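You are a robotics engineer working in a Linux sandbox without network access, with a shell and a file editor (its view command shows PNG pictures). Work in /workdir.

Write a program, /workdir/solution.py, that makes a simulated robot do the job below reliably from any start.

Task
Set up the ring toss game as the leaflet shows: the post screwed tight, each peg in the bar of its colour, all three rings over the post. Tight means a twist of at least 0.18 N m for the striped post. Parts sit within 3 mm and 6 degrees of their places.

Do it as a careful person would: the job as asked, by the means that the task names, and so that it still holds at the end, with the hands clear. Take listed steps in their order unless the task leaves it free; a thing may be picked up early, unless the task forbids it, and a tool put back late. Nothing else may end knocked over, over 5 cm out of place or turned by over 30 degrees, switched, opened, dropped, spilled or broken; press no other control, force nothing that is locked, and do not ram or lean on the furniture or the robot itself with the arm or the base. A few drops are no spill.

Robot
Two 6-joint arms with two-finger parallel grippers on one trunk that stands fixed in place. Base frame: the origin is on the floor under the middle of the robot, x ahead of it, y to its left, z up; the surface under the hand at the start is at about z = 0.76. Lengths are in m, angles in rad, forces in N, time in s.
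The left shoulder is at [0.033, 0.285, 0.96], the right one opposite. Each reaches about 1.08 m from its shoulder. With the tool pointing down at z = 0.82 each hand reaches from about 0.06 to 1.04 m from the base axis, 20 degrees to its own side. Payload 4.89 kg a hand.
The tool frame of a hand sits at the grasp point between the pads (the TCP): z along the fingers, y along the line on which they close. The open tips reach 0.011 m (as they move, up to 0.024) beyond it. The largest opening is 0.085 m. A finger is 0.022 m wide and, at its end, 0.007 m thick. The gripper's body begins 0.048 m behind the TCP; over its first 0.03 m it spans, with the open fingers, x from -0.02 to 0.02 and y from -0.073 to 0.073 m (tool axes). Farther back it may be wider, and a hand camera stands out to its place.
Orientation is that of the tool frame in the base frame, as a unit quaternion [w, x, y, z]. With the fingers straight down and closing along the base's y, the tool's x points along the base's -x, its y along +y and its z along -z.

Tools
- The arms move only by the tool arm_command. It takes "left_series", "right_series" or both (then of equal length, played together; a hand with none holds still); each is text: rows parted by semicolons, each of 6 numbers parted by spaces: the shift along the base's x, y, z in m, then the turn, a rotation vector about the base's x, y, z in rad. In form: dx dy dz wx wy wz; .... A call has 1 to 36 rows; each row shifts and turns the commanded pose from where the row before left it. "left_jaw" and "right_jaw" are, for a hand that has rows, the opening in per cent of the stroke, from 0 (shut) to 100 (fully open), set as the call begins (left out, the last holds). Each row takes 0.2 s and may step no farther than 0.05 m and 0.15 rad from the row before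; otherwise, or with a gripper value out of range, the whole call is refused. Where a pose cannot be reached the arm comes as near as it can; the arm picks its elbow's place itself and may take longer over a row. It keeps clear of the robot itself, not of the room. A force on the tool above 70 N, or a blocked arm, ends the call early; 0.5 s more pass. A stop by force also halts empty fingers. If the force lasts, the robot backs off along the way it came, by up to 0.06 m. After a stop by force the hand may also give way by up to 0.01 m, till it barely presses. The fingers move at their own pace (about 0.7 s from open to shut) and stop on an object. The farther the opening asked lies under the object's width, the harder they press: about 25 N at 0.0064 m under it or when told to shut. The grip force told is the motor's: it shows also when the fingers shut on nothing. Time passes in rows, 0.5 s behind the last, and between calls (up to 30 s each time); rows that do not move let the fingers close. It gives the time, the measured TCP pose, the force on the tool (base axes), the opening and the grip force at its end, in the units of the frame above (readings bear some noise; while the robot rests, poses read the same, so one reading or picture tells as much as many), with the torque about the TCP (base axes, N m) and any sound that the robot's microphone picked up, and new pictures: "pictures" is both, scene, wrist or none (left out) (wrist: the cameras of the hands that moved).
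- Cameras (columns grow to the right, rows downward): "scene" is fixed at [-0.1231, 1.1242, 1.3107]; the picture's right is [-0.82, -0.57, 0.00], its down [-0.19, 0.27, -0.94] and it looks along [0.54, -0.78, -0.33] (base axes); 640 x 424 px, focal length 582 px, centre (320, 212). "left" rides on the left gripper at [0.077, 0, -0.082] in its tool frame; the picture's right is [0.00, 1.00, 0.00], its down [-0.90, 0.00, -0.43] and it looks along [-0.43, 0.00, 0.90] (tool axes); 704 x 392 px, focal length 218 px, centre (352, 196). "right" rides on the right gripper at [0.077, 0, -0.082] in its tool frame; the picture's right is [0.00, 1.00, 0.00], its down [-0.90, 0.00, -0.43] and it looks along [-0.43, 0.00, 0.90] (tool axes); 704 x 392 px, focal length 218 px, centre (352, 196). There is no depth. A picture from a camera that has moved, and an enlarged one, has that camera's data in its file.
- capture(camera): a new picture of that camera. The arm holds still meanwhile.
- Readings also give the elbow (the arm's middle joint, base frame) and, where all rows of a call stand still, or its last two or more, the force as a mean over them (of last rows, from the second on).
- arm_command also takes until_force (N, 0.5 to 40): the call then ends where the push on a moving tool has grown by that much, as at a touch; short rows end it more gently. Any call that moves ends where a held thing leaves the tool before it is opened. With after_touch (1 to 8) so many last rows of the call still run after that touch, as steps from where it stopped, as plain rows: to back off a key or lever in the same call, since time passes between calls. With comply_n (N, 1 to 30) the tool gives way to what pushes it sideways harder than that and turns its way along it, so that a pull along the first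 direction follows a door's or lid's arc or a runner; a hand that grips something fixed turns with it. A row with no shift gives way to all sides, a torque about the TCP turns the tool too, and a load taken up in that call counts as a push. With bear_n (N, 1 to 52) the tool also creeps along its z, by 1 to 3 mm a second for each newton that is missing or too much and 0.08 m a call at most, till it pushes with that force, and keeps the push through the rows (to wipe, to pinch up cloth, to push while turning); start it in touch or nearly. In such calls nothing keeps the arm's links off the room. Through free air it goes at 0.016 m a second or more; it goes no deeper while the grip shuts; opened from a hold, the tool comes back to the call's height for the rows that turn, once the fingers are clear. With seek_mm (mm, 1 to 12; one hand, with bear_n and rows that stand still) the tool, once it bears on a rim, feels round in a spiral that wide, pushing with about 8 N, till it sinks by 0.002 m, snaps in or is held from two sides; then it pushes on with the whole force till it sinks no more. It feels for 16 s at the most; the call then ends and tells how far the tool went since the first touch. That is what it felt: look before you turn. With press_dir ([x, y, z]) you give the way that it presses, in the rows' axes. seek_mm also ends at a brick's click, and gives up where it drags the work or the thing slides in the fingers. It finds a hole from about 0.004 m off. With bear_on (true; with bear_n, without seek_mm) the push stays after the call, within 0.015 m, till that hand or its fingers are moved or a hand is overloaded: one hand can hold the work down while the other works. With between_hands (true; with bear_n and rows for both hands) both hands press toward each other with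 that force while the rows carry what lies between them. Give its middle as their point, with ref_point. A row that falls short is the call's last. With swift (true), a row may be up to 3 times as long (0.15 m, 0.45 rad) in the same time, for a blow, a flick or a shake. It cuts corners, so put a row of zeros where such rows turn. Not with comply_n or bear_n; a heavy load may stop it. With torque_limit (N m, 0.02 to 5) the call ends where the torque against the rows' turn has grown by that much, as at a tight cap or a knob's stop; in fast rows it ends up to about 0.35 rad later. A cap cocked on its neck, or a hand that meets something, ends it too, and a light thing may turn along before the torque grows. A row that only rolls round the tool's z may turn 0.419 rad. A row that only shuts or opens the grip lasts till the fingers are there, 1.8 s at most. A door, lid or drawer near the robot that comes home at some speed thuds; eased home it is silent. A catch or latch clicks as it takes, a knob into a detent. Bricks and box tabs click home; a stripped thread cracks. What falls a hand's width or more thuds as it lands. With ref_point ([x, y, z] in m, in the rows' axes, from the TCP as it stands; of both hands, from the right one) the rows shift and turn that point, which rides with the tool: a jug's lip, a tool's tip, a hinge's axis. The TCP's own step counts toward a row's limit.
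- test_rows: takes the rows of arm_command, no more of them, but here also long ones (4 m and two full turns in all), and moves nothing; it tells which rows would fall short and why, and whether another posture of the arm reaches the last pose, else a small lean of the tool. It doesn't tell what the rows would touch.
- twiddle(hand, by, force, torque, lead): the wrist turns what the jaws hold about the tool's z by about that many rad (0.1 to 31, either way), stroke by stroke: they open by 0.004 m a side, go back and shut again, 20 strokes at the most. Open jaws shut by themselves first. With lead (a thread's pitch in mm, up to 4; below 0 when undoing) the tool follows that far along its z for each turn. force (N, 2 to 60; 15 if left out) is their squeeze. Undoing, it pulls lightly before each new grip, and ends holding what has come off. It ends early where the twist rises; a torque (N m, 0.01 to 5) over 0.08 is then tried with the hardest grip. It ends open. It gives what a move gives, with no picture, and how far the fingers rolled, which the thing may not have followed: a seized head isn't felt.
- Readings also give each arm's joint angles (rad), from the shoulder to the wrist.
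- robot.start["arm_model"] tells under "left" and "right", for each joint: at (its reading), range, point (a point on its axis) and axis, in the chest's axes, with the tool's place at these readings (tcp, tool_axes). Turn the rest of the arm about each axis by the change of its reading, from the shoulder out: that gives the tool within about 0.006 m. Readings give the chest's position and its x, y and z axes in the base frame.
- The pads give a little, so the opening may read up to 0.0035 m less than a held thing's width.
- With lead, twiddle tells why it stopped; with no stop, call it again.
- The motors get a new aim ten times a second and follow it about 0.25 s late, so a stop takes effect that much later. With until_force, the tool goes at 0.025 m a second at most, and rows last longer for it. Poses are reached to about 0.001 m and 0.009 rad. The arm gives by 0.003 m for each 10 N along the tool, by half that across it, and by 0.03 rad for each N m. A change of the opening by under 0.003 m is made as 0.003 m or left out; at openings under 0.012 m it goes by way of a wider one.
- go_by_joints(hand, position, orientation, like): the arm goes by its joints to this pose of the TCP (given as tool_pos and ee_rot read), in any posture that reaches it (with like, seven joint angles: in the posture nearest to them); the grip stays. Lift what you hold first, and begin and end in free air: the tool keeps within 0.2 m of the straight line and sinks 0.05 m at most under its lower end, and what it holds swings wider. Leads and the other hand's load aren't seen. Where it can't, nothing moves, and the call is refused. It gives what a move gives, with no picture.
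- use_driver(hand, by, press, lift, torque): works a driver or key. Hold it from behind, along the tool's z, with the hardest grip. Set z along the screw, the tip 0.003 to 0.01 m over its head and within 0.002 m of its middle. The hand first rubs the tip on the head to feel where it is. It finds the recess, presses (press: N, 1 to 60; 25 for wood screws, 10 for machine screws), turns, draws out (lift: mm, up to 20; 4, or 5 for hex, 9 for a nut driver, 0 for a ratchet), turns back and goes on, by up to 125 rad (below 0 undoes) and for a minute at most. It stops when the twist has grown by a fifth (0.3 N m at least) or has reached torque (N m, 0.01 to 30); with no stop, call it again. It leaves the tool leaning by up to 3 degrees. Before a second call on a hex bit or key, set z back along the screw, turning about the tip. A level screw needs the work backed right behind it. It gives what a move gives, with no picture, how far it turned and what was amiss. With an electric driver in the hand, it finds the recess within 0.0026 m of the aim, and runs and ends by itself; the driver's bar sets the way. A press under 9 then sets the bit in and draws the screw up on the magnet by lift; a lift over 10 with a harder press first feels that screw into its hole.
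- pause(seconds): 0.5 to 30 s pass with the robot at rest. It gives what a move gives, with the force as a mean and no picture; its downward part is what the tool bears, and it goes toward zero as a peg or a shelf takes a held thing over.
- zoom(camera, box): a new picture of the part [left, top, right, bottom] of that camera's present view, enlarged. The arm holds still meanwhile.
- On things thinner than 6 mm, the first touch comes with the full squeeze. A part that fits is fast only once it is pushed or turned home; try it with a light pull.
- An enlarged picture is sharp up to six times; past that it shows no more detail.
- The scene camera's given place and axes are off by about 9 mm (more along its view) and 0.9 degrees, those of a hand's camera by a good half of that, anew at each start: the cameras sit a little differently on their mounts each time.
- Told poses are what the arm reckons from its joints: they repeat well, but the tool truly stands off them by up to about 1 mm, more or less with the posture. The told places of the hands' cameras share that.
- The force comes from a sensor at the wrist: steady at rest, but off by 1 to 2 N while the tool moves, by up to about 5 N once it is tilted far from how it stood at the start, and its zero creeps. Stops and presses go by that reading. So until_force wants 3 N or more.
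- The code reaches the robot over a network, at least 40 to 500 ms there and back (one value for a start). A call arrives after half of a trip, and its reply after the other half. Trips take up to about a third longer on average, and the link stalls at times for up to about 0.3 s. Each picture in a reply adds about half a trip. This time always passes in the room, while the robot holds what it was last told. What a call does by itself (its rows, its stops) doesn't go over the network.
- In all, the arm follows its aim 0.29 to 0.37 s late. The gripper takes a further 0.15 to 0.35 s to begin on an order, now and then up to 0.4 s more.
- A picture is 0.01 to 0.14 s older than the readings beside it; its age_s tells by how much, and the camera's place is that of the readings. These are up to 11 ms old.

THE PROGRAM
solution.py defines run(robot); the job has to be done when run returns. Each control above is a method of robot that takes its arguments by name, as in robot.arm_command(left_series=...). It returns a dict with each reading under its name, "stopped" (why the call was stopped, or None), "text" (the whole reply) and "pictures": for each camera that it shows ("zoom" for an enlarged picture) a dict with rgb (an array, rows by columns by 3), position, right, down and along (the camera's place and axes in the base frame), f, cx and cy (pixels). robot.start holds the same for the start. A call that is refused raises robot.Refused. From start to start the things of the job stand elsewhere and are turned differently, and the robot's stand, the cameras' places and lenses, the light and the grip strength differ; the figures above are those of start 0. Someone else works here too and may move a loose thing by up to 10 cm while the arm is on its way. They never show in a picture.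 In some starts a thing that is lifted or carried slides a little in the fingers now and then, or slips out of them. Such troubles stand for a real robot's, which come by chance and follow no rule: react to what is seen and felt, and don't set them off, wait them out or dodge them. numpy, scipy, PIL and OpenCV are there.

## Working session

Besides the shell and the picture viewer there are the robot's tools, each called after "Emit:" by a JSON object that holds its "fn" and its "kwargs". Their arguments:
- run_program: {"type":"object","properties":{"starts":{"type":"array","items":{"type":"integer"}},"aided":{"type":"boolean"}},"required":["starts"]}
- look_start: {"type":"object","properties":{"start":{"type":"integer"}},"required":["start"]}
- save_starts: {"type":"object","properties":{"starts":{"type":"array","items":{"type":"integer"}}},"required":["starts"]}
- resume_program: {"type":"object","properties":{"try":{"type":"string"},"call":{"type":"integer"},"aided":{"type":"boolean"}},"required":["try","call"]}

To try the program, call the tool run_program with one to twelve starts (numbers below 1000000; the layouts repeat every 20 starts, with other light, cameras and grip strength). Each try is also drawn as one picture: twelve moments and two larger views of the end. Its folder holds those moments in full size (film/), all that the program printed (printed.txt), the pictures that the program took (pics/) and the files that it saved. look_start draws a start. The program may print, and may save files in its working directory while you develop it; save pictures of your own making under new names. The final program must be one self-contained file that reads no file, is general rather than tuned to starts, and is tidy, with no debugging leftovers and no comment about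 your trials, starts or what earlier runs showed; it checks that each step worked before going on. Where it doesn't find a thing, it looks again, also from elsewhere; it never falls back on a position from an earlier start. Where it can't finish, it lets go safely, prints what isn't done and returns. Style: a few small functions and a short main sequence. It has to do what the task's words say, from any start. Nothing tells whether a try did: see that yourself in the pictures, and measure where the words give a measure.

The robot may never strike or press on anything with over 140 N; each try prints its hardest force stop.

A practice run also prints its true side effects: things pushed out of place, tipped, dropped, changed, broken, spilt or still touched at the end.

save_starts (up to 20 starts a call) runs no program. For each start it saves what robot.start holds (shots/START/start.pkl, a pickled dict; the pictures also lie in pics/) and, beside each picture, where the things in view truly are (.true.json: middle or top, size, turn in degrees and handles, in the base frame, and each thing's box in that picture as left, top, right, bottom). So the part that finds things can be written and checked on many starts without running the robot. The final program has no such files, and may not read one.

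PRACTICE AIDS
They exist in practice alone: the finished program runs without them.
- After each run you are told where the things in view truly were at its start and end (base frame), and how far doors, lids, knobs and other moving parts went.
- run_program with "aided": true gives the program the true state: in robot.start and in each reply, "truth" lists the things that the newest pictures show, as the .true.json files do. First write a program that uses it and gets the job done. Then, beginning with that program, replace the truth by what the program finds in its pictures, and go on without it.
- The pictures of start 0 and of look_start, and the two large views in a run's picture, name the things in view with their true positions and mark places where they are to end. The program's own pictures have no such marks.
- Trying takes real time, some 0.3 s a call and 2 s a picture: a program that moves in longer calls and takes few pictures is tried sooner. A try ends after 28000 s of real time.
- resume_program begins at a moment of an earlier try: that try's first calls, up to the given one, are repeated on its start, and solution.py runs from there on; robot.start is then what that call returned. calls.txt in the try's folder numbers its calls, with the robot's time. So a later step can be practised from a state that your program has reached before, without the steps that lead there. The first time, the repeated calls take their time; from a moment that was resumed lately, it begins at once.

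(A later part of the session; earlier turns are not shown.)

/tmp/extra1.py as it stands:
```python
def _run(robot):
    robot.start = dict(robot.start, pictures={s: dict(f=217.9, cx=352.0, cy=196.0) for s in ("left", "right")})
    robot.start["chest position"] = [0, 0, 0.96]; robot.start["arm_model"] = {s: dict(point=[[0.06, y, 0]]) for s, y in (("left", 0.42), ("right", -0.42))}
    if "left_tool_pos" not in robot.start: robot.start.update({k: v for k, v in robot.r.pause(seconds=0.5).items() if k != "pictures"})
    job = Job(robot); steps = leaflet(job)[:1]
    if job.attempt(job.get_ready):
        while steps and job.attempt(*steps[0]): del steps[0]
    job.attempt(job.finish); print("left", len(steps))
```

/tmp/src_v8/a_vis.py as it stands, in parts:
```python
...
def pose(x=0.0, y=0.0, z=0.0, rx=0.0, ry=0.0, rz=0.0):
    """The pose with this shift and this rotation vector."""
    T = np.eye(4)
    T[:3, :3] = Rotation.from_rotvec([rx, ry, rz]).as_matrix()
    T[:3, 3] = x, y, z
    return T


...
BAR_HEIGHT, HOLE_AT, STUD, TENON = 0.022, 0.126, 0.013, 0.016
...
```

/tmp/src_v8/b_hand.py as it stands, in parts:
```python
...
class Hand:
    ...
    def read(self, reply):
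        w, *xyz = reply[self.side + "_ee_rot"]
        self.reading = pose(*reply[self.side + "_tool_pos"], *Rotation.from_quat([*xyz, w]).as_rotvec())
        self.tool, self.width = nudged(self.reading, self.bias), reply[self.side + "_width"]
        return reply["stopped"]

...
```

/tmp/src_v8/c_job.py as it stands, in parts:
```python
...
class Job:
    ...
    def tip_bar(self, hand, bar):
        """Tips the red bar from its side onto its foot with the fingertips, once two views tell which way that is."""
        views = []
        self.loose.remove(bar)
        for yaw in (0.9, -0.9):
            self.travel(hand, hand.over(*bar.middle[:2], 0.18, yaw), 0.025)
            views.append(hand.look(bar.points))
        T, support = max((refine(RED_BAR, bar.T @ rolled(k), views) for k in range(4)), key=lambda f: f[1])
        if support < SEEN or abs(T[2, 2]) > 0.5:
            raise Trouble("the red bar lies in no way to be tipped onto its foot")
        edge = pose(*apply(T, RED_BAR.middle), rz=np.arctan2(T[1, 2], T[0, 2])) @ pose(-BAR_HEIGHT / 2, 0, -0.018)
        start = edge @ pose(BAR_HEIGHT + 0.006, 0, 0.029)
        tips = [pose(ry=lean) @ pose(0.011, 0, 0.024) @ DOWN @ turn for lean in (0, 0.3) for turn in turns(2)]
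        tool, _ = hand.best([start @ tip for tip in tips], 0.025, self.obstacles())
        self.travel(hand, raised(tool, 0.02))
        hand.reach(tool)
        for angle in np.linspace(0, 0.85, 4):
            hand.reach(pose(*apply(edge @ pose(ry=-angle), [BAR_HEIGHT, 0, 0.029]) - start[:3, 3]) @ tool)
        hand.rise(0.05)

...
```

View /tmp/m.png

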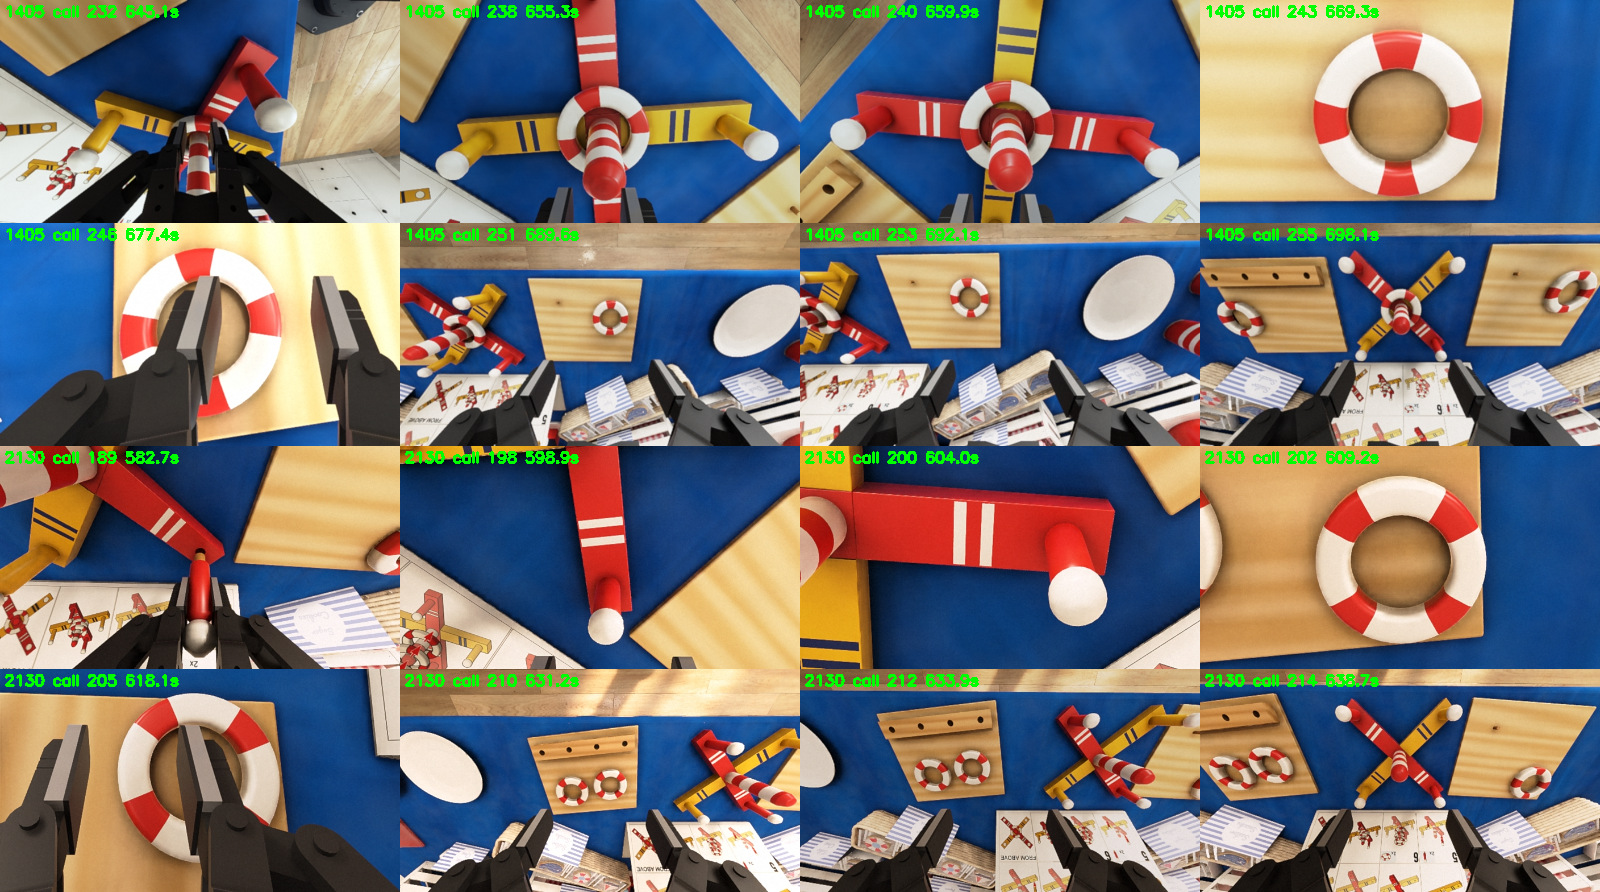

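Emit:
{"fn": "run_program", "kwargs": {"starts": [3000,3121,3248,3371,3494,3516,3637,3758,3865,3979,4102,4227]}}

```text
start 3000: the program ran to its end; ended at 882 s after 319 calls; force stops 0; side effects: none; picture: runs/036_start3000/film.png
truly, at the start (base frame, m): yellow base bar middle [0.64, 0.038, 0.777], turned 171.0 degrees; red cross bar middle [0.642, 0.409, 0.78], turned -49.0 degrees; red peg middle [0.577, -0.166, 0.818], turned -90.0 degrees; yellow peg middle [0.577, -0.232, 0.818], turned -90.0 degrees; yellow peg middle [0.577, -0.298, 0.818], turned -90.0 degrees; red peg middle [0.577, -0.364, 0.818], turned -90.0 degrees; lifebuoy ring middle [0.708, 0.482, 0.777], turned -91.0 degrees; lifebuoy ring middle [0.726, -0.195, 0.777], turned -155.0 degrees; lifebuoy ring middle [0.699, -0.408, 0.776], turned 112.0 degrees; striped post middle [0.574, 0.341, 0.828], turned -91.0 degrees; peg board middle [0.662, -0.265, 0.774], turned -90.0 degrees; bar board middle [0.642, 0.409, 0.771], turned -91.0 degrees; striped menu card middle [0.877, -0.404, 0.799], turned -121.0 degrees
truly, at the end (base frame, m): yellow base bar middle [0.639, 0.038, 0.778], turned 171.0 degrees; red cross bar middle [0.639, 0.037, 0.771], turned -54.0 degrees; red peg middle [0.712, -0.065, 0.811], turned -91.0 degrees; yellow peg middle [0.537, -0.036, 0.812], turned -46.0 degrees; yellow peg middle [0.741, 0.111, 0.812], turned -152.0 degrees; red peg middle [0.566, 0.14, 0.811], turned -94.0 degrees; lifebuoy ring middle [0.639, 0.038, 0.825], turned -75.0 degrees; lifebuoy ring middle [0.64, 0.038, 0.791], turned -138.0 degrees; lifebuoy ring middle [0.639, 0.037, 0.808], turned 140.0 degrees; striped post middle [0.639, 0.038, 0.841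], turned -103.0 degrees; bar board middle [0.642, 0.409, 0.771], turned -91.0 degrees; peg board middle [0.662, -0.265, 0.774], turned -90.0 degrees; side plate middle [0.63, -0.69, 0.77], turned -90.0 degrees; wrapped whale biscuit middle [0.848, 0.597, 0.813], turned -54.0 degrees; side plate middle [0.63, 0.79, 0.77], turned -90.0 degrees; striped menu card middle [0.877, -0.404, 0.799], turned -121.0 degrees
A step failed: the ring slipped out of the fingers.
The game is set up.

start 3121: the program ran to its end; ended at 829 s after 325 calls; force stops 0; side effects: none; picture: runs/036_start3121/film.png
truly, at the start (base frame, m): yellow base bar middle [0.71, 0.089, 0.777], turned 172.0 degrees; red cross bar middle [0.686, 0.428, 0.78], turned -48.0 degrees; red peg middle [0.63, -0.119, 0.818], turned -90.0 degrees; yellow peg middle [0.63, -0.185, 0.818], turned -90.0 degrees; yellow peg middle [0.63, -0.251, 0.818], turned -90.0 degrees; red peg middle [0.63, -0.317, 0.818], turned -90.0 degrees; lifebuoy ring middle [0.75, 0.503, 0.777], turned -90.0 degrees; lifebuoy ring middle [0.744, -0.181, 0.777], turned -105.0 degrees; lifebuoy ring middle [0.766, -0.36, 0.776], turned 23.0 degrees; striped post middle [0.62, 0.358, 0.828], turned -90.0 degrees; peg board middle [0.715, -0.218, 0.774], turned -90.0 degrees; bar board middle [0.686, 0.428, 0.771], turned -90.0 degrees; striped menu card middle [0.927, -0.354, 0.799], turned -121.0 degrees; ring toss leaflet middle [0.97, 0.08, 0.893], turned -90.0 degrees; wrapped lifebuoy biscuit middle [0.944, -0.487, 0.831], turned -119.0 degrees; side plate middle [0.68, -0.64, 0.77], turned -90.0 degrees
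truly, at the end (base frame, m): yellow base bar middle [0.709, 0.089, 0.778], turned 172.0 degrees; red cross bar middle [0.709, 0.089, 0.771], turned -53.0 degrees; red peg middle [0.785, -0.012, 0.811], turned -93.0 degrees; yellow peg middle [0.609, 0.012, 0.812], turned -45.0 degrees; yellow peg middle [0.81, 0.165, 0.812], turned -60.0 degrees; red peg middle [0.633, 0.19, 0.811], turned -91.0 degrees; lifebuoy ring middle [0.709, 0.089, 0.808], turned -127.0 degrees; lifebuoy ring middle [0.708, 0.088, 0.791], turned -91.0 degrees; lifebuoy ring middle [0.709, 0.089, 0.825], turned 25.0 degrees; striped post middle [0.709, 0.089, 0.841], turned -104.0 degrees; bar board middle [0.686, 0.428, 0.771], turned -90.0 degrees; peg board middle [0.715, -0.218, 0.774], turned -90.0 degrees; wrapped whale biscuit middle [0.898, 0.647, 0.813], turned -54.0 degrees; side plate middle [0.68, -0.64, 0.77], turned -90.0 degrees; wrapped whale biscuit middle [0.9, 0.647, 0.795], turned -56.0 degrees; striped menu card middle [0.927, -0.354, 0.799], turned -121.0 degrees
The game is set up.

start 3248: the program ran to its end; ended at 909 s after 329 calls; force stops 0; side effects: none; picture: runs/036_start3248/film.png
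truly, at the start (base frame, m): yellow base bar middle [0.749, 0.048, 0.777], turned 12.0 degrees; red cross bar middle [0.752, 0.349, 0.78], turned -52.0 degrees; red peg middle [0.656, -0.189, 0.818], turned -87.0 degrees; yellow peg middle [0.66, -0.255, 0.818], turned -87.0 degrees; yellow peg middle [0.664, -0.321, 0.818], turned -87.0 degrees; red peg middle [0.668, -0.387, 0.818], turned -87.0 degrees; lifebuoy ring middle [0.82, 0.42, 0.777], turned -94.0 degrees; lifebuoy ring middle [0.733, -0.195, 0.777], turned 95.0 degrees; lifebuoy ring middle [0.829, -0.358, 0.777], turned 90.0 degrees; striped post middle [0.682, 0.283, 0.828], turned -94.0 degrees; peg board middle [0.747, -0.283, 0.774], turned -87.0 degrees; bar board middle [0.752, 0.349, 0.771], turned -94.0 degrees
truly, at the end (base frame, m): yellow base bar middle [0.747, 0.049, 0.778], turned 12.0 degrees; red cross bar middle [0.747, 0.049, 0.771], turned -33.0 degrees; red peg middle [0.852, -0.02, 0.811], turned -93.0 degrees; yellow peg middle [0.677, -0.056, 0.812], turned -45.0 degrees; yellow peg middle [0.816, 0.154, 0.812], turned -54.0 degrees; red peg middle [0.642, 0.118, 0.811], turned -84.0 degrees; lifebuoy ring middle [0.747, 0.049, 0.808], turned -115.0 degrees; lifebuoy ring middle [0.748, 0.049, 0.791], turned 111.0 degrees; lifebuoy ring middle [0.746, 0.048, 0.825], turned 87.0 degrees; striped post middle [0.747, 0.049, 0.841], turned -112.0 degrees; peg board middle [0.747, -0.283, 0.774], turned -87.0 degrees; bar board middle [0.752, 0.349, 0.771], turned -94.0 degrees; wrapped whale biscuit middle [0.948, 0.597, 0.813], turned -54.0 degrees; side plate middle [0.73, -0.69, 0.77], turned -90.0 degrees; side plate middle [0.73, 0.79, 0.77], turned -90.0 degrees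; striped menu card middle [0.977, -0.404, 0.799], turned -121.0 degrees
The game is set up.

start 3371: the program ran to its end; ended at 958 s after 322 calls; force stops 0; side effects: none; picture: runs/036_start3371/film.png
truly, at the start (base frame, m): yellow base bar middle [0.614, -0.038, 0.777], turned -80.0 degrees; red cross bar middle [0.612, 0.265, 0.78], turned -48.0 degrees; red peg middle [0.529, -0.264, 0.818], turned -91.0 degrees; yellow peg middle [0.528, -0.33, 0.818], turned -91.0 degrees; yellow peg middle [0.528, -0.396, 0.818], turned -91.0 degrees; red peg middle [0.527, -0.462, 0.818], turned -91.0 degrees; lifebuoy ring middle [0.676, 0.34, 0.777], turned -90.0 degrees; lifebuoy ring middle [0.681, -0.263, 0.777], turned 62.0 degrees; lifebuoy ring middle [0.63, -0.461, 0.777], turned -61.0 degrees; striped post middle [0.546, 0.195, 0.828], turned -90.0 degrees; bar board middle [0.612, 0.265, 0.771], turned -90.0 degrees; peg board middle [0.613, -0.364, 0.774], turned -91.0 degrees; striped menu card middle [0.844, 0.306, 0.802], turned -55.0 degrees; ring toss leaflet middle [0.87, -0.07, 0.893], turned -90.0 degrees
truly, at the end (base frame, m): yellow base bar middle [0.614, -0.039, 0.778], turned -81.0 degrees; red cross bar middle [0.614, -0.038, 0.771], turned 54.0 degrees; red peg middle [0.54, -0.14, 0.811], turned -89.0 degrees; yellow peg middle [0.512, 0.036, 0.812], turned -134.0 degrees; yellow peg middle [0.715, -0.113, 0.812], turned -142.0 degrees; red peg middle [0.688, 0.064, 0.811], turned -90.0 degrees; lifebuoy ring middle [0.613, -0.038, 0.808], turned -110.0 degrees; lifebuoy ring middle [0.614, -0.039, 0.791], turned 98.0 degrees; lifebuoy ring middle [0.613, -0.039, 0.825], turned -65.0 degrees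; striped post middle [0.614, -0.039, 0.841], turned -133.0 degrees; peg board middle [0.613, -0.364, 0.774], turned -91.0 degrees; bar board middle [0.612, 0.265, 0.771], turned -90.0 degrees; wrapped whale biscuit middle [0.797, 0.497, 0.813], turned -54.0 degrees; side plate middle [0.58, 0.69, 0.77], turned -90.0 degrees; wrapped whale biscuit middle [0.8, 0.497, 0.795], turned -56.0 degrees; striped menu card middle [0.827, -0.504, 0.799], turned -121.0 degrees
The game is set up.

start 3494: the program ran to its end; ended at 1058 s after 376 calls; force stops 0; side effects: none; picture: runs/036_start3494/film.png
truly, at the start (base frame, m): yellow base bar middle [0.744, 0.082, 0.777], turned -92.0 degrees; red cross bar middle [0.748, 0.409, 0.78], turned -50.0 degrees; red peg middle [0.655, -0.14, 0.818], turned -91.0 degrees; yellow peg middle [0.654, -0.206, 0.818], turned -91.0 degrees; yellow peg middle [0.652, -0.272, 0.818], turned -91.0 degrees; red peg middle [0.651, -0.338, 0.818], turned -91.0 degrees; lifebuoy ring middle [0.815, 0.482, 0.777], turned -92.0 degrees; lifebuoy ring middle [0.741, -0.141, 0.777], turned -153.0 degrees; lifebuoy ring middle [0.781, -0.34, 0.777], turned 14.0 degrees; striped post middle [0.679, 0.342, 0.828], turned -92.0 degrees; peg board middle [0.738, -0.241, 0.774], turned -91.0 degrees; bar board middle [0.748, 0.409, 0.771], turned -92.0 degrees
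truly, at the end (base frame, m): yellow base bar middle [0.745, 0.084, 0.778], turned -93.0 degrees; red cross bar middle [0.745, 0.084, 0.771], turned 43.0 degrees; red peg middle [0.653, -0.001, 0.811], turned -95.0 degrees; yellow peg middle [0.661, 0.178, 0.812], turned -139.0 degrees; yellow peg middle [0.829, -0.009, 0.812], turned -150.0 degrees; red peg middle [0.838, 0.17, 0.811], turned -102.0 degrees; lifebuoy ring middle [0.746, 0.084, 0.808], turned -133.0 degrees; lifebuoy ring middle [0.746, 0.084, 0.791], turned 173.0 degrees; lifebuoy ring middle [0.745, 0.083, 0.825], turned 29.0 degrees; striped post middle [0.745, 0.084, 0.841], turned -149.0 degrees; peg board middle [0.738, -0.241, 0.774], turned -91.0 degrees; bar board middle [0.748, 0.409, 0.771], turned -92.0 degrees; side plate middle [0.73, -0.64, 0.77], turned -90.0 degrees; wrapped whale biscuit middle [0.948, 0.647, 0.813], turned -54.0 degrees; side plate middle [0.73, 0.84, 0.77], turned -90.0 degrees; striped menu card middle [0.977, -0.354, 0.799], turned -121.0 degrees
A step failed: the ring slipped out of the fingers.
A step failed: the ring was not where it had been.
The game is set up.

start 3516: the program ran to its end; ended at 884 s after 316 calls; force stops 0; side effects: none; picture: runs/036_start3516/film.png
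truly, at the start (base frame, m): yellow base bar middle [0.709, -0.012, 0.777], turned -169.0 degrees; red cross bar middle [0.707, 0.314, 0.78], turned -46.0 degrees; red peg middle [0.627, -0.216, 0.818], turned -90.0 degrees; yellow peg middle [0.627, -0.282, 0.818], turned -90.0 degrees; yellow peg middle [0.627, -0.348, 0.818], turned -90.0 degrees; red peg middle [0.627, -0.414, 0.818], turned -90.0 degrees; lifebuoy ring middle [0.769, 0.392, 0.777], turned -88.0 degrees; lifebuoy ring middle [0.752, -0.249, 0.777], turned -70.0 degrees; lifebuoy ring middle [0.768, -0.441, 0.777], turned -45.0 degrees; striped post middle [0.644, 0.242, 0.828], turned -88.0 degrees; bar board middle [0.707, 0.314, 0.771], turned -88.0 degrees; striped menu card middle [0.944, 0.356, 0.802], turned -55.0 degrees; peg board middle [0.712, -0.315, 0.774], turned -90.0 degrees; wrapped whale biscuit middle [0.969, 0.451, 0.831], turned -53.0 degrees; wrapped lifebuoy biscuit middle [0.966, 0.45, 0.813], turned -55.0 degrees; wrapped sailboat biscuit middle [1.036, 0.353, 0.831], turned -54.0 degrees
truly, at the end (base frame, m): yellow base bar middle [0.708, -0.013, 0.778], turned -169.0 degrees; red cross bar middle [0.708, -0.013, 0.771], turned -34.0 degrees; red peg middle [0.812, -0.083, 0.811], turned -86.0 degrees; yellow peg middle [0.637, -0.117, 0.812], turned -131.0 degrees; yellow peg middle [0.778, 0.092, 0.812], turned -155.0 degrees; red peg middle [0.603, 0.058, 0.811], turned -87.0 degrees; lifebuoy ring middle [0.708, -0.013, 0.808], turned -109.0 degrees; lifebuoy ring middle [0.708, -0.012, 0.791], turned -90.0 degrees; lifebuoy ring middle [0.706, -0.013, 0.825], turned -49.0 degrees; striped post middle [0.708, -0.013, 0.841], turned -108.0 degrees; bar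 board middle [0.707, 0.314, 0.771], turned -88.0 degrees; peg board middle [0.712, -0.315, 0.774], turned -90.0 degrees; wrapped whale biscuit middle [0.897, 0.547, 0.813], turned -54.0 degrees; side plate middle [0.68, -0.74, 0.77], turned -90.0 degrees; wrapped whale biscuit middle [0.899, 0.548, 0.795], turned -56.0 degrees; striped menu card middle [0.927, -0.454, 0.799], turned -121.0 degrees
The game is set up.

start 3637: the program ran to its end; ended at 804 s after 298 calls; force stops 0; side effects: none; picture: runs/036_start3637/film.png
truly, at the start (base frame, m): yellow base bar middle [0.67, -0.079, 0.777], turned -174.0 degrees; red cross bar middle [0.636, 0.293, 0.78], turned -48.0 degrees; red peg middle [0.558, -0.292, 0.818], turned -84.0 degrees; yellow peg middle [0.565, -0.358, 0.818], turned -84.0 degrees; yellow peg middle [0.572, -0.424, 0.818], turned -84.0 degrees; red peg middle [0.58, -0.489, 0.818], turned -84.0 degrees; lifebuoy ring middle [0.701, 0.368, 0.777], turned -90.0 degrees; lifebuoy ring middle [0.714, -0.296, 0.777], turned -120.0 degrees; lifebuoy ring middle [0.691, -0.487, 0.777], turned -85.0 degrees; striped post middle [0.57, 0.224, 0.828], turned -90.0 degrees; peg board middle [0.653, -0.382, 0.774], turned -84.0 degrees; bar board middle [0.636, 0.293, 0.771], turned -90.0 degrees; ring toss leaflet middle [0.92, -0.07, 0.893], turned -90.0 degrees
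truly, at the end (base frame, m): yellow base bar middle [0.669, -0.079, 0.778], turned -173.0 degrees; red cross bar middle [0.669, -0.079, 0.771], turned -38.0 degrees; red peg middle [0.768, -0.157, 0.811], turned -83.0 degrees; yellow peg middle [0.591, -0.178, 0.812], turned -47.0 degrees; yellow peg middle [0.746, 0.021, 0.812], turned -48.0 degrees; red peg middle [0.57, -0.001, 0.811], turned -81.0 degrees; lifebuoy ring middle [0.67, -0.079, 0.825], turned -83.0 degrees; lifebuoy ring middle [0.668, -0.078, 0.791], turned -143.0 degrees; lifebuoy ring middle [0.668, -0.078, 0.808], turned -121.0 degrees; striped post middle [0.669, -0.079, 0.841], turned -117.0 degrees; bar board middle [0.636, 0.293, 0.771], turned -90.0 degrees; peg board middle [0.653, -0.382, 0.774], turned -84.0 degrees; side plate middle [0.63, -0.79, 0.77], turned -90.0 degrees; wrapped whale biscuit middle [0.847, 0.497, 0.813], turned -54.0 degrees; striped menu card middle [0.877, -0.504, 0.799], turned -121.0 degrees; wrapped whale biscuit middle [0.849, 0.498, 0.795], turned -56.0 degrees
The game is set up.

start 3758: the program ran to its end; ended at 966 s after 344 calls; force stops 0; side effects: none; picture: runs/036_start3758/film.png
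truly, at the start (base frame, m): yellow base bar middle [0.595, -0.015, 0.777], turned 79.0 degrees; red cross bar middle [0.602, 0.286, 0.78], turned -46.0 degrees; red peg middle [0.504, -0.236, 0.818], turned -90.0 degrees; yellow peg middle [0.504, -0.302, 0.818], turned -90.0 degrees; yellow peg middle [0.504, -0.368, 0.818], turned -90.0 degrees; red peg middle [0.504, -0.434, 0.818], turned -90.0 degrees; lifebuoy ring middle [0.663, 0.363, 0.777], turned -88.0 degrees; lifebuoy ring middle [0.652, -0.237, 0.777], turned 16.0 degrees; lifebuoy ring middle [0.61, -0.441, 0.777], turned 17.0 degrees; striped post middle [0.538, 0.214, 0.828], turned -88.0 degrees; peg board middle [0.589, -0.335, 0.774], turned -90.0 degrees; striped menu card middle [0.827, -0.454, 0.799], turned -121.0 degrees; bar board middle [0.602, 0.286, 0.771], turned -88.0 degrees; ring toss leaflet middle [0.87, -0.02, 0.893], turned -90.0 degrees; wrapped whale biscuit middle [0.904, -0.485, 0.831], turned -119.0 degrees; wrapped lifebuoy biscuit middle [0.844, -0.587, 0.831], turned -119.0 degrees
truly, at the end (base frame, m): yellow base bar middle [0.596, -0.015, 0.778], turned 77.0 degrees; red cross bar middle [0.596, -0.015, 0.771], turned 33.0 degrees; red peg middle [0.49, -0.084, 0.811], turned -87.0 degrees; yellow peg middle [0.528, 0.092, 0.812], turned -134.0 degrees; yellow peg middle [0.663, -0.122, 0.812], turned -44.0 degrees; red peg middle [0.701, 0.053, 0.811], turned -89.0 degrees; lifebuoy ring middle [0.596, -0.016, 0.808], turned -56.0 degrees; lifebuoy ring middle [0.596, -0.017, 0.791], turned 24.0 degrees; lifebuoy ring middle [0.596, -0.015, 0.825], turned 1.0 degrees; striped post middle [0.596, -0.015, 0.841], turned -134.0 degrees; peg board middle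 [0.589, -0.335, 0.774], turned -90.0 degrees; bar board middle [0.602, 0.286, 0.771], turned -88.0 degrees; side plate middle [0.58, -0.74, 0.77], turned -90.0 degrees; wrapped whale biscuit middle [0.797, 0.547, 0.813], turned -54.0 degrees; wrapped whale biscuit middle [0.8, 0.547, 0.795], turned -56.0 degrees; side plate middle [0.58, 0.74, 0.77], turned -90.0 degrees
A step failed: the ring was not where it had been.
The game is set up.

start 3865: the program ran to its end; ended at 1183 s after 417 calls; force stops 0; side effects: none; picture: runs/036_start3865/film.png
truly, at the start (base frame, m): yellow base bar middle [0.747, -0.027, 0.777], turned -91.0 degrees; red cross bar middle [0.739, 0.296, 0.78], turned -48.0 degrees; red peg middle [0.675, -0.224, 0.818], turned -89.0 degrees; yellow peg middle [0.676, -0.29, 0.818], turned -89.0 degrees; yellow peg middle [0.676, -0.356, 0.818], turned -89.0 degrees; red peg middle [0.677, -0.422, 0.818], turned -89.0 degrees; lifebuoy ring middle [0.804, 0.371, 0.777], turned -90.0 degrees; lifebuoy ring middle [0.799, -0.238, 0.777], turned 125.0 degrees; lifebuoy ring middle [0.775, -0.432, 0.777], turned -6.0 degrees; striped post middle [0.673, 0.226, 0.828], turned -90.0 degrees; bar board middle [0.739, 0.296, 0.771], turned -90.0 degrees; peg board middle [0.761, -0.322, 0.774], turned -89.0 degrees; striped menu card middle [0.994, 0.356, 0.802], turned -55.0 degrees
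truly, at the end (base frame, m): yellow base bar middle [0.748, -0.026, 0.778], turned -90.0 degrees; red cross bar middle [0.748, -0.026, 0.771], turned 45.0 degrees; red peg middle [0.66, -0.116, 0.811], turned -89.0 degrees; yellow peg middle [0.66, 0.064, 0.812], turned -44.0 degrees; yellow peg middle [0.838, -0.115, 0.812], turned -133.0 degrees; red peg middle [0.837, 0.064, 0.811], turned -90.0 degrees; lifebuoy ring middle [0.748, -0.025, 0.808], turned -136.0 degrees; lifebuoy ring middle [0.748, -0.026, 0.791], turned 149.0 degrees; lifebuoy ring middle [0.748, -0.026, 0.825], turned 0.0 degrees; striped post middle [0.748, -0.026, 0.841], turned -138.0 degrees; bar board middle [0.739, 0.296, 0.771], turned -90.0 degrees; peg board middle [0.761, -0.322, 0.774], turned -89.0 degrees; side plate middle [0.73, -0.74, 0.77], turned -90.0 degrees; wrapped whale biscuit middle [0.947, 0.547, 0.813], turned -54.0 degrees; wrapped whale biscuit middle [0.95, 0.547, 0.795], turned -56.0 degrees; striped menu card middle [0.977, -0.454, 0.799], turned -121.0 degrees
A step failed: the red bar slipped out of the fingers.
A step failed: the red bar had fallen over.
A step failed: the red bar had fallen over.
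A step failed: the ring slipped out of the fingers.
A step failed: the ring slipped out of the fingers.
The game is set up.

start 3979: the program ran to its end; ended at 949 s after 349 calls; force stops 0; side effects: none; picture: runs/036_start3979/film.png
truly, at the start (base frame, m): yellow base bar middle [0.732, 0.042, 0.777], turned -87.0 degrees; red cross bar middle [0.694, 0.323, 0.78], turned -46.0 degrees; red peg middle [0.62, -0.196, 0.818], turned -87.0 degrees; yellow peg middle [0.624, -0.261, 0.818], turned -87.0 degrees; yellow peg middle [0.627, -0.327, 0.818], turned -87.0 degrees; red peg middle [0.63, -0.393, 0.818], turned -87.0 degrees; lifebuoy ring middle [0.755, 0.4, 0.777], turned -88.0 degrees; lifebuoy ring middle [0.742, -0.175, 0.777], turned 37.0 degrees; lifebuoy ring middle [0.731, -0.364, 0.777], turned -35.0 degrees; striped post middle [0.63, 0.251, 0.828], turned -88.0 degrees; peg board middle [0.71, -0.29, 0.774], turned -87.0 degrees; bar board middle [0.694, 0.323, 0.771], turned -88.0 degrees
truly, at the end (base frame, m): yellow base bar middle [0.731, 0.044, 0.778], turned -86.0 degrees; red cross bar middle [0.731, 0.045, 0.771], turned 50.0 degrees; red peg middle [0.649, -0.052, 0.811], turned -89.0 degrees; yellow peg middle [0.636, 0.127, 0.812], turned -47.0 degrees; yellow peg middle [0.825, -0.038, 0.812], turned -47.0 degrees; red peg middle [0.812, 0.141, 0.811], turned -68.0 degrees; lifebuoy ring middle [0.731, 0.044, 0.808], turned -113.0 degrees; lifebuoy ring middle [0.73, 0.043, 0.791], turned 66.0 degrees; lifebuoy ring middle [0.731, 0.045, 0.825], turned -33.0 degrees; striped post middle [0.731, 0.044, 0.841], turned -147.0 degrees; peg board middle [0.71, -0.29, 0.774], turned -87.0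 degrees; bar board middle [0.694, 0.323, 0.771], turned -88.0 degrees; wrapped whale biscuit middle [0.897, 0.597, 0.813], turned -54.0 degrees; striped menu card middle [0.927, -0.404, 0.799], turned -121.0 degrees; side plate middle [0.68, -0.69, 0.77], turned -90.0 degrees; side plate middle [0.68, 0.79, 0.77], turned -90.0 degrees
A step failed: the ring slipped out of the fingers.
The game is set up.

start 4102: the program ran to its end; ended at 922 s after 319 calls; force stops 0; side effects: none; picture: runs/036_start4102/film.png
truly, at the start (base frame, m): yellow base bar middle [0.71, -0.083, 0.777], turned -91.0 degrees; red cross bar middle [0.694, 0.231, 0.78], turned -51.0 degrees; red peg middle [0.614, -0.272, 0.818], turned -91.0 degrees; yellow peg middle [0.613, -0.338, 0.818], turned -91.0 degrees; yellow peg middle [0.611, -0.404, 0.818], turned -91.0 degrees; red peg middle [0.61, -0.47, 0.818], turned -91.0 degrees; lifebuoy ring middle [0.763, 0.302, 0.777], turned -93.0 degrees; lifebuoy ring middle [0.763, -0.339, 0.777], turned 69.0 degrees; lifebuoy ring middle [0.763, -0.485, 0.777], turned -179.0 degrees; striped post middle [0.624, 0.165, 0.828], turned -93.0 degrees; bar board middle [0.694, 0.231, 0.771], turned -93.0 degrees; peg board middle [0.697, -0.373, 0.774], turned -91.0 degrees; ring toss leaflet middle [0.97, -0.07, 0.893], turned -90.0 degrees; striped menu card middle [0.944, 0.306, 0.802], turned -55.0 degrees
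truly, at the end (base frame, m): yellow base bar middle [0.711, -0.081, 0.778], turned -92.0 degrees; red cross bar middle [0.711, -0.081, 0.771], turned 44.0 degrees; red peg middle [0.62, -0.168, 0.811], turned -91.0 degrees; yellow peg middle [0.626, 0.011, 0.812], turned -138.0 degrees; yellow peg middle [0.797, -0.173, 0.812], turned -48.0 degrees; red peg middle [0.803, 0.006, 0.811], turned -84.0 degrees; lifebuoy ring middle [0.711, -0.081, 0.808], turned -130.0 degrees; lifebuoy ring middle [0.712, -0.081, 0.791], turned 94.0 degrees; lifebuoy ring middle [0.711, -0.08, 0.825], turned 174.0 degrees; striped post middle [0.711, -0.081, 0.841], turned -152.0 degrees; bar board middle [0.694, 0.231, 0.771], turned -93.0 degrees; peg board middle [0.697, -0.373, 0.774], turned -91.0 degrees; side plate middle [0.68, -0.79, 0.77], turned -90.0 degrees; wrapped whale biscuit middle [0.897, 0.497, 0.813], turned -54.0 degrees; striped menu card middle [0.927, -0.504, 0.799], turned -121.0 degrees; wrapped lifebuoy biscuit middle [0.944, -0.637, 0.831], turned -119.0 degrees
The game is set up.

start 4227: the program ran to its end; ended at 1079 s after 354 calls; force stops 0; side effects: none; picture: runs/036_start4227/film.png
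truly, at the start (base frame, m): yellow base bar middle [0.605, -0.025, 0.777], turned -91.0 degrees; red cross bar middle [0.597, 0.324, 0.78], turned -45.0 degrees; red peg middle [0.519, -0.208, 0.818], turned -91.0 degrees; yellow peg middle [0.518, -0.274, 0.818], turned -91.0 degrees; yellow peg middle [0.516, -0.34, 0.818], turned -91.0 degrees; red peg middle [0.515, -0.406, 0.818], turned -91.0 degrees; lifebuoy ring middle [0.656, 0.403, 0.777], turned -87.0 degrees; lifebuoy ring middle [0.663, -0.299, 0.777], turned 121.0 degrees; lifebuoy ring middle [0.633, -0.438, 0.777], turned -163.0 degrees; striped post middle [0.535, 0.25, 0.828], turned -87.0 degrees; peg board middle [0.602, -0.309, 0.774], turned -91.0 degrees; bar board middle [0.597, 0.324, 0.771], turned -87.0 degrees; striped menu card middle [0.827, -0.454, 0.799], turned -121.0 degrees; ring toss leaflet middle [0.87, -0.02, 0.893], turned -90.0 degrees; wrapped whale biscuit middle [0.904, -0.485, 0.831], turned -119.0 degrees; wrapped lifebuoy biscuit middle [0.844, -0.587, 0.831], turned -119.0 degrees
truly, at the end (base frame, m): yellow base bar middle [0.604, -0.024, 0.778], turned -90.0 degrees; red cross bar middle [0.604, -0.024, 0.771], turned 45.0 degrees; red peg middle [0.515, -0.113, 0.811], turned -91.0 degrees; yellow peg middle [0.516, 0.066, 0.812], turned -137.0 degrees; yellow peg middle [0.692, -0.114, 0.812], turned -139.0 degrees; red peg middle [0.693, 0.065, 0.811], turned -92.0 degrees; lifebuoy ring middle [0.604, -0.024, 0.825], turned -92.0 degrees; lifebuoy ring middle [0.604, -0.024, 0.791], turned 149.0 degrees; lifebuoy ring middle [0.605, -0.024, 0.808], turned -126.0 degrees; striped post middle [0.604, -0.024, 0.841], turned -134.0 degrees; bar board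 middle [0.597, 0.324, 0.771], turned -87.0 degrees; peg board middle [0.602, -0.309, 0.774], turned -91.0 degrees; side plate middle [0.58, -0.74, 0.77], turned -90.0 degrees; wrapped whale biscuit middle [0.797, 0.547, 0.813], turned -54.0 degrees; wrapped whale biscuit middle [0.8, 0.547, 0.795], turned -56.0 degrees; striped menu card middle [0.827, -0.454, 0.799], turned -121.0 degrees
A step failed: the ring slipped out of the fingers.
The game is set up.
```

```bash
cd /workdir; python3 - <<'E'
import cv2,numpy as np,json,glob
d='/workdir/runs/036_start3865'
fs=sorted(glob.glob(d+'/pics/*_zoom.png'))
calls=[l.split() for l in open(d+'/calls.txt') if 'zoom' in l]
ims=[]
for k in range(15,31):
    im=cv2.resize(cv2.imread(fs[k]),(400,223)); cv2.putText(im,f"call {calls[k][0]} {calls[k][1]}s",(4,16),0,0.5,(0,255,0),2); ims.append(im)
cv2.imwrite('/tmp/m.png',np.vstack([np.hstack(ims[i:i+4]) for i in range(0,16,4)]))
E
awk '$1>38 && $1<100 {printf "%s:%s:%s ", $1,$2,substr($4,1,1)}' runs/036_start3865/calls.txt
```

```text
39:107.7:z 40:110.6:a 41:112.4:a 42:114.5:a 43:118.1:a 44:118.4:z 45:121.0:a 46:121.3:z 47:132.1:a 48:132.5:z 49:137.0:a 50:137.4:z 51:143.4:a 52:143.7:z 53:149.4:a 54:152.2:a 55:154.2:a 56:155.7:a 57:157.5:a 58:159.1:a 59:160.7:a 60:162.7:a 61:165.0:a 62:167.0:a 63:170.2:a 64:170.6:z 65:173.4:a 66:173.8:z 67:184.4:a 68:184.7:z 69:189.3:a 70:189.6:z 71:195.6:a 72:196.0:z 73:201.8:a 74:204.6:a 75:206.7:a 76:208.4:a 77:210.0:a 78:211.6:a 79:213.2:a 80:215.2:a 81:217.4:a 82:219.4:a 83:222.8:a 84:223.2:z 85:225.8:a 86:226.2:z 87:235.6:a 88:236.0:z 89:240.4:a 90:240.7:z 91:244.6:a 92:247.3:a 93:247.7:z 94:252.0:a 95:252.3:z 96:255.1:a 97:256.9:a 98:259.3:a 99:264.7:a 
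```

View /tmp/m.png

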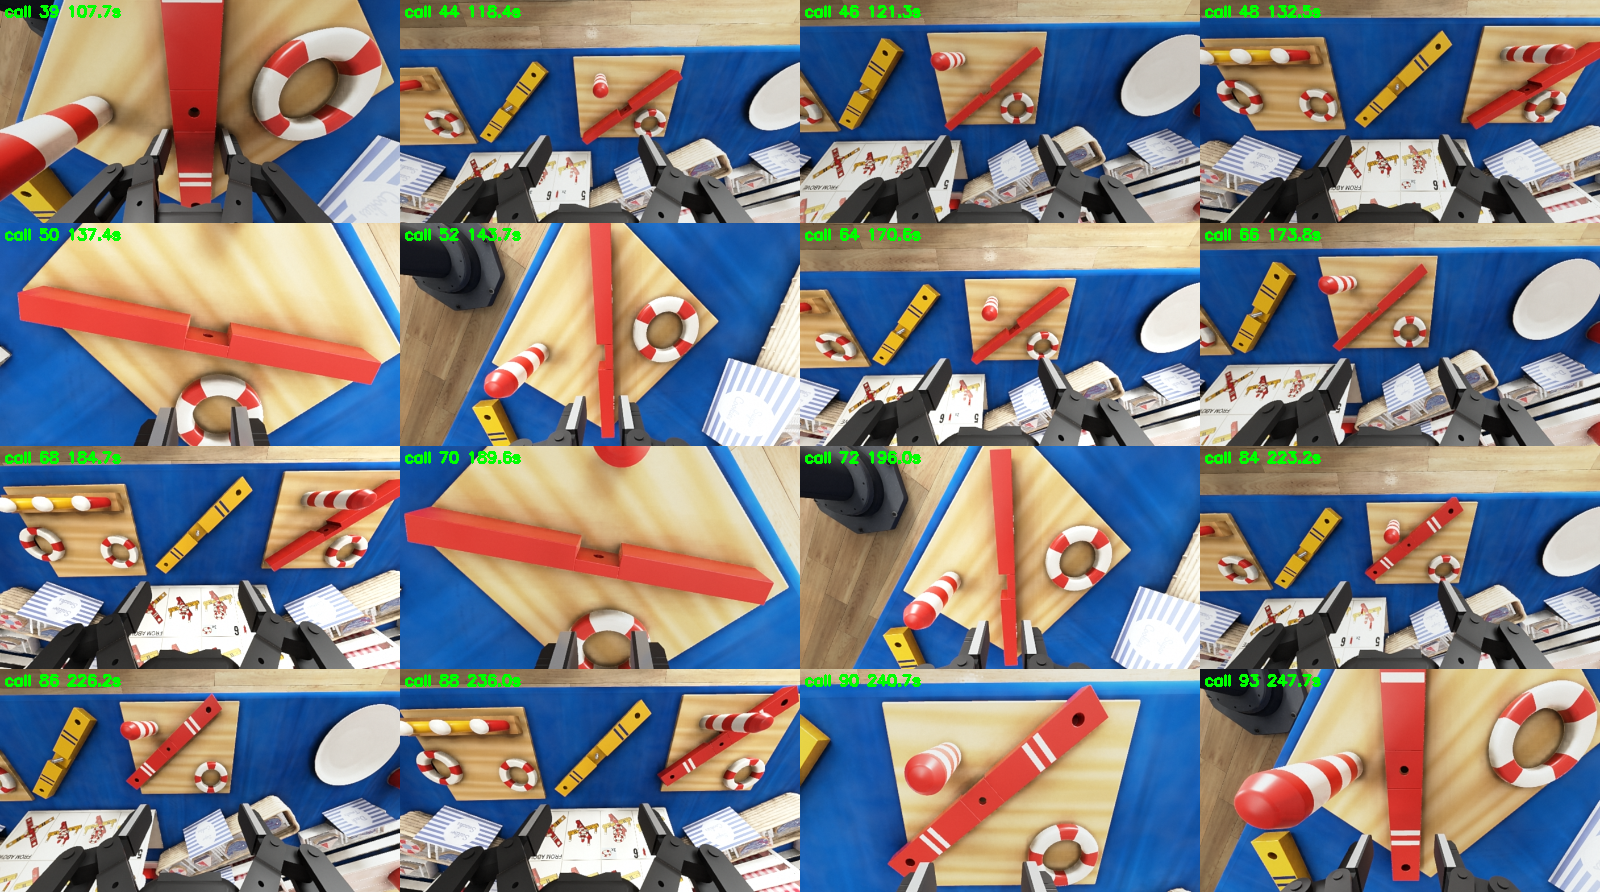

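```bash
cd /workdir; sed -i 's/for angle in np.linspace(0, 0.85, 4):/for angle in np.linspace(0, 1.25, 5):/' src/c_job.py; python3 - <<'E'
s=open('/workdir/src/c_job.py').read()
s=s.replace("start = edge @ pose(BAR_HEIGHT + 0.006, 0, 0.029)","start = edge @ pose(BAR_HEIGHT + 0.006, 0, 0.028)").replace("[BAR_HEIGHT, 0, 0.029]","[BAR_HEIGHT, 0, 0.028]")
open('/workdir/src/c_job.py','w').write(s)
E
diff /tmp/src_v8/c_job.py src/c_job.py; sh dev/build.sh /tmp/extra1.py
```

```text
295c295
<         start = edge @ pose(BAR_HEIGHT + 0.006, 0, 0.029)
---
>         start = edge @ pose(BAR_HEIGHT + 0.006, 0, 0.028)
300,301c300,301
<         for angle in np.linspace(0, 0.85, 4):
<             hand.reach(pose(*apply(edge @ pose(ry=-angle), [BAR_HEIGHT, 0, 0.029]) - start[:3, 3]) @ tool)
---
>         for angle in np.linspace(0, 1.25, 5):
>             hand.reach(pose(*apply(edge @ pose(ry=-angle), [BAR_HEIGHT, 0, 0.028]) - start[:3, 3]) @ tool)
1209 solution.py
```

Emit:
{"fn": "resume_program", "kwargs": {"try": "036_start3865", "call": 43}}

```text
start 3865: the program ran to its end; ended at 342 s after 82 calls; force stops 0; side effects: none; picture: runs/037_start3865/film.png
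truly, at the start (base frame, m): yellow base bar middle [0.747, -0.027, 0.777], turned -91.0 degrees; red cross bar middle [0.739, 0.296, 0.78], turned -48.0 degrees; red peg middle [0.675, -0.224, 0.818], turned -89.0 degrees; yellow peg middle [0.676, -0.29, 0.818], turned -89.0 degrees; yellow peg middle [0.676, -0.356, 0.818], turned -89.0 degrees; red peg middle [0.677, -0.422, 0.818], turned -89.0 degrees; lifebuoy ring middle [0.804, 0.371, 0.777], turned -90.0 degrees; lifebuoy ring middle [0.799, -0.238, 0.777], turned 125.0 degrees; lifebuoy ring middle [0.775, -0.432, 0.777], turned -6.0 degrees; striped post middle [0.673, 0.226, 0.828], turned -90.0 degrees; bar board middle [0.739, 0.296, 0.771], turned -90.0 degrees; peg board middle [0.761, -0.322, 0.774], turned -89.0 degrees; striped menu card middle [0.994, 0.356, 0.802], turned -55.0 degrees
truly, at the end (base frame, m): yellow base bar middle [0.747, -0.027, 0.777], turned -89.0 degrees; red cross bar middle [0.746, -0.027, 0.771], turned 46.0 degrees; red peg middle [0.675, -0.224, 0.818], turned -89.0 degrees; yellow peg middle [0.676, -0.29, 0.818], turned -89.0 degrees; yellow peg middle [0.676, -0.356, 0.818], turned -89.0 degrees; red peg middle [0.677, -0.422, 0.818], turned -89.0 degrees; lifebuoy ring middle [0.804, 0.371, 0.777], turned -90.0 degrees; lifebuoy ring middle [0.799, -0.238, 0.777], turned 125.0 degrees; lifebuoy ring middle [0.775, -0.432, 0.777], turned -6.0 degrees; striped post middle [0.673, 0.226, 0.828], turned -90.0 degrees; bar board middle [0.739, 0.296, 0.771], turned -90.0 degrees; peg board middle [0.761, -0.322, 0.774], turned -89.0 degrees; side plate middle [0.73, -0.74, 0.77], turned -90.0 degrees; wrapped whale biscuit middle [0.947, 0.547, 0.813], turned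 -54.0 degrees; wrapped whale biscuit middle [0.95, 0.547, 0.795], turned -56.0 degrees; striped menu card middle [0.977, -0.454, 0.799], turned -121.0 degrees
A step failed: the red bar had fallen over.
left 0
```

Emit:
{"fn": "resume_program", "kwargs": {"try": "029_start205", "call": 43}}

```text
start 205: the program ran to its end; ended at 599 s after 161 calls; force stops 0; side effects: none; picture: runs/038_start205/film.png
truly, at the start (base frame, m): yellow base bar middle [0.747, -0.027, 0.777], turned -91.0 degrees; red cross bar middle [0.739, 0.296, 0.78], turned -48.0 degrees; red peg middle [0.675, -0.224, 0.818], turned -89.0 degrees; yellow peg middle [0.676, -0.29, 0.818], turned -89.0 degrees; yellow peg middle [0.676, -0.356, 0.818], turned -89.0 degrees; red peg middle [0.677, -0.422, 0.818], turned -89.0 degrees; lifebuoy ring middle [0.804, 0.371, 0.777], turned -90.0 degrees; lifebuoy ring middle [0.799, -0.238, 0.777], turned 125.0 degrees; lifebuoy ring middle [0.775, -0.432, 0.777], turned -6.0 degrees; striped post middle [0.673, 0.226, 0.828], turned -90.0 degrees; peg board middle [0.761, -0.322, 0.774], turned -89.0 degrees; bar board middle [0.739, 0.296, 0.771], turned -90.0 degrees
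truly, at the end (base frame, m): yellow base bar middle [0.747, -0.027, 0.777], turned -91.0 degrees; red cross bar middle [0.726, 0.252, 0.78], turned -41.0 degrees; red peg middle [0.675, -0.224, 0.818], turned -89.0 degrees; yellow peg middle [0.676, -0.29, 0.818], turned -89.0 degrees; yellow peg middle [0.676, -0.356, 0.818], turned -89.0 degrees; red peg middle [0.677, -0.422, 0.818], turned -89.0 degrees; lifebuoy ring middle [0.804, 0.371, 0.777], turned -90.0 degrees; lifebuoy ring middle [0.799, -0.238, 0.777], turned 125.0 degrees; lifebuoy ring middle [0.775, -0.432, 0.777], turned -6.0 degrees; striped post middle [0.673, 0.226, 0.828], turned -90.0 degrees; bar board middle [0.739, 0.296, 0.771], turned -90.0 degrees; peg board middle [0.761, -0.322, 0.774], turned -89.0 degrees; side plate middle [0.73, -0.74, 0.77], turned -90.0 degrees; wrapped whale biscuit middle [0.947, 0.547, 0.813], turned -54.0 degrees; wrapped whale biscuit middle [0.95, 0.547, 0.795], turned -56.0 degrees; striped menu card middle [0.977, -0.454, 0.799], turned -121.0 degrees
A step failed: the red bar had fallen over.
A step failed: the red bar lies in no way to be tipped onto its foot.
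A step failed: the red bar lies in no way to be tipped onto its foot.
A step failed: the red bar lies in no way to be tipped onto its foot.
A step failed: the red bar lies in no way to be tipped onto its foot.
A step failed: the red bar lies in no way to be tipped onto its foot.
A step failed: the red bar lies in no way to be tipped onto its foot.
A step failed: the red bar lies in no way to be tipped onto its foot.
A step failed: the red bar lies in no way to be tipped onto its foot.
A step failed: the red bar lies in no way to be tipped onto its foot.
A step failed: the red bar lies in no way to be tipped onto its foot.
A step failed: the red bar lies in no way to be tipped onto its foot.
left 1
```

```bash
cd /workdir; for d in runs/037_* runs/038_*; do echo == $d; grep -v "fit calib\|held\|fit see_cross\|mount\|   part\|seat\|grip \|left_jaw" $d/log.txt | sed 's/; [a-z]* peg [^;]*//g' | cut -c1-190 | tail -n +3 | head -16; done
```

```text
== runs/037_start3865
[31 204s] lay_bar red bar
[35 214s] survey [0.42] post [0.675 0.225 0.829]; ring [0.803 0.371 0.778]; red bar [0.756 0.291 0.785] tilt 1.57
[35 214s] tip_bar left red bar
[48 252s] PRINT A step failed: the red bar had fallen over.
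[54 262s] survey [0.28] red bar [0.728 0.273 0.779]; post [0.673 0.225 0.83 ]; ring [0.801 0.371 0.778]
[56 271s] lay_bar red bar
[72 311s]     arm_command l {'until_force': 5} [0.7839, 0.0081, 0.8084] 0.036 [0.1, 0.4, -0.8] 43.8 row 2 (left hand): TOUCH 
[73 312s]     arm_command l {'bear_n': 10} [0.7843, 0.0082, 0.8071] 0.036 [-1.7, 0.7, 8.3] 44.0  
[81 336s]    INSPECT red bar [-0.2 -0.3  0.1  0.  -0.  -0. ] 0.87
[82 342s] PRINT left 0
[82 342s] END 155
== runs/038_start205
[31 206s] lay_bar red bar
[35 216s] survey [0.42] post [0.672 0.226 0.829]; ring [0.803 0.371 0.778]; red bar [0.757 0.268 0.787] tilt 1.55
[35 216s] tip_bar left red bar
[48 254s] PRINT A step failed: the red bar had fallen over.
[54 264s] survey [0.25] post [0.673 0.226 0.829]; ring [0.804 0.37  0.778]; red bar [0.726 0.252 0.78 ] tilt 3.11
[56 277s] lay_bar red bar
[56 277s] tip_bar left red bar
[60 288s] PRINT A step failed: the red bar lies in no way to be tipped onto its foot.
[64 295s] survey [0.25] post [0.673 0.226 0.829]; ring [0.804 0.371 0.777]; red bar [0.726 0.252 0.78 ] tilt 3.12
[66 308s] lay_bar red bar
[66 308s] tip_bar left red bar
[70 319s] PRINT A step failed: the red bar lies in no way to be tipped onto its foot.
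[74 326s] survey [0.25] post [0.673 0.226 0.829]; ring [0.804 0.371 0.777]; red bar [0.734 0.245 0.779] tilt 3.12
[76 338s] lay_bar red bar
[76 338s] tip_bar left red bar
[80 349s] PRINT A step failed: the red bar lies in no way to be tipped onto its foot.
```

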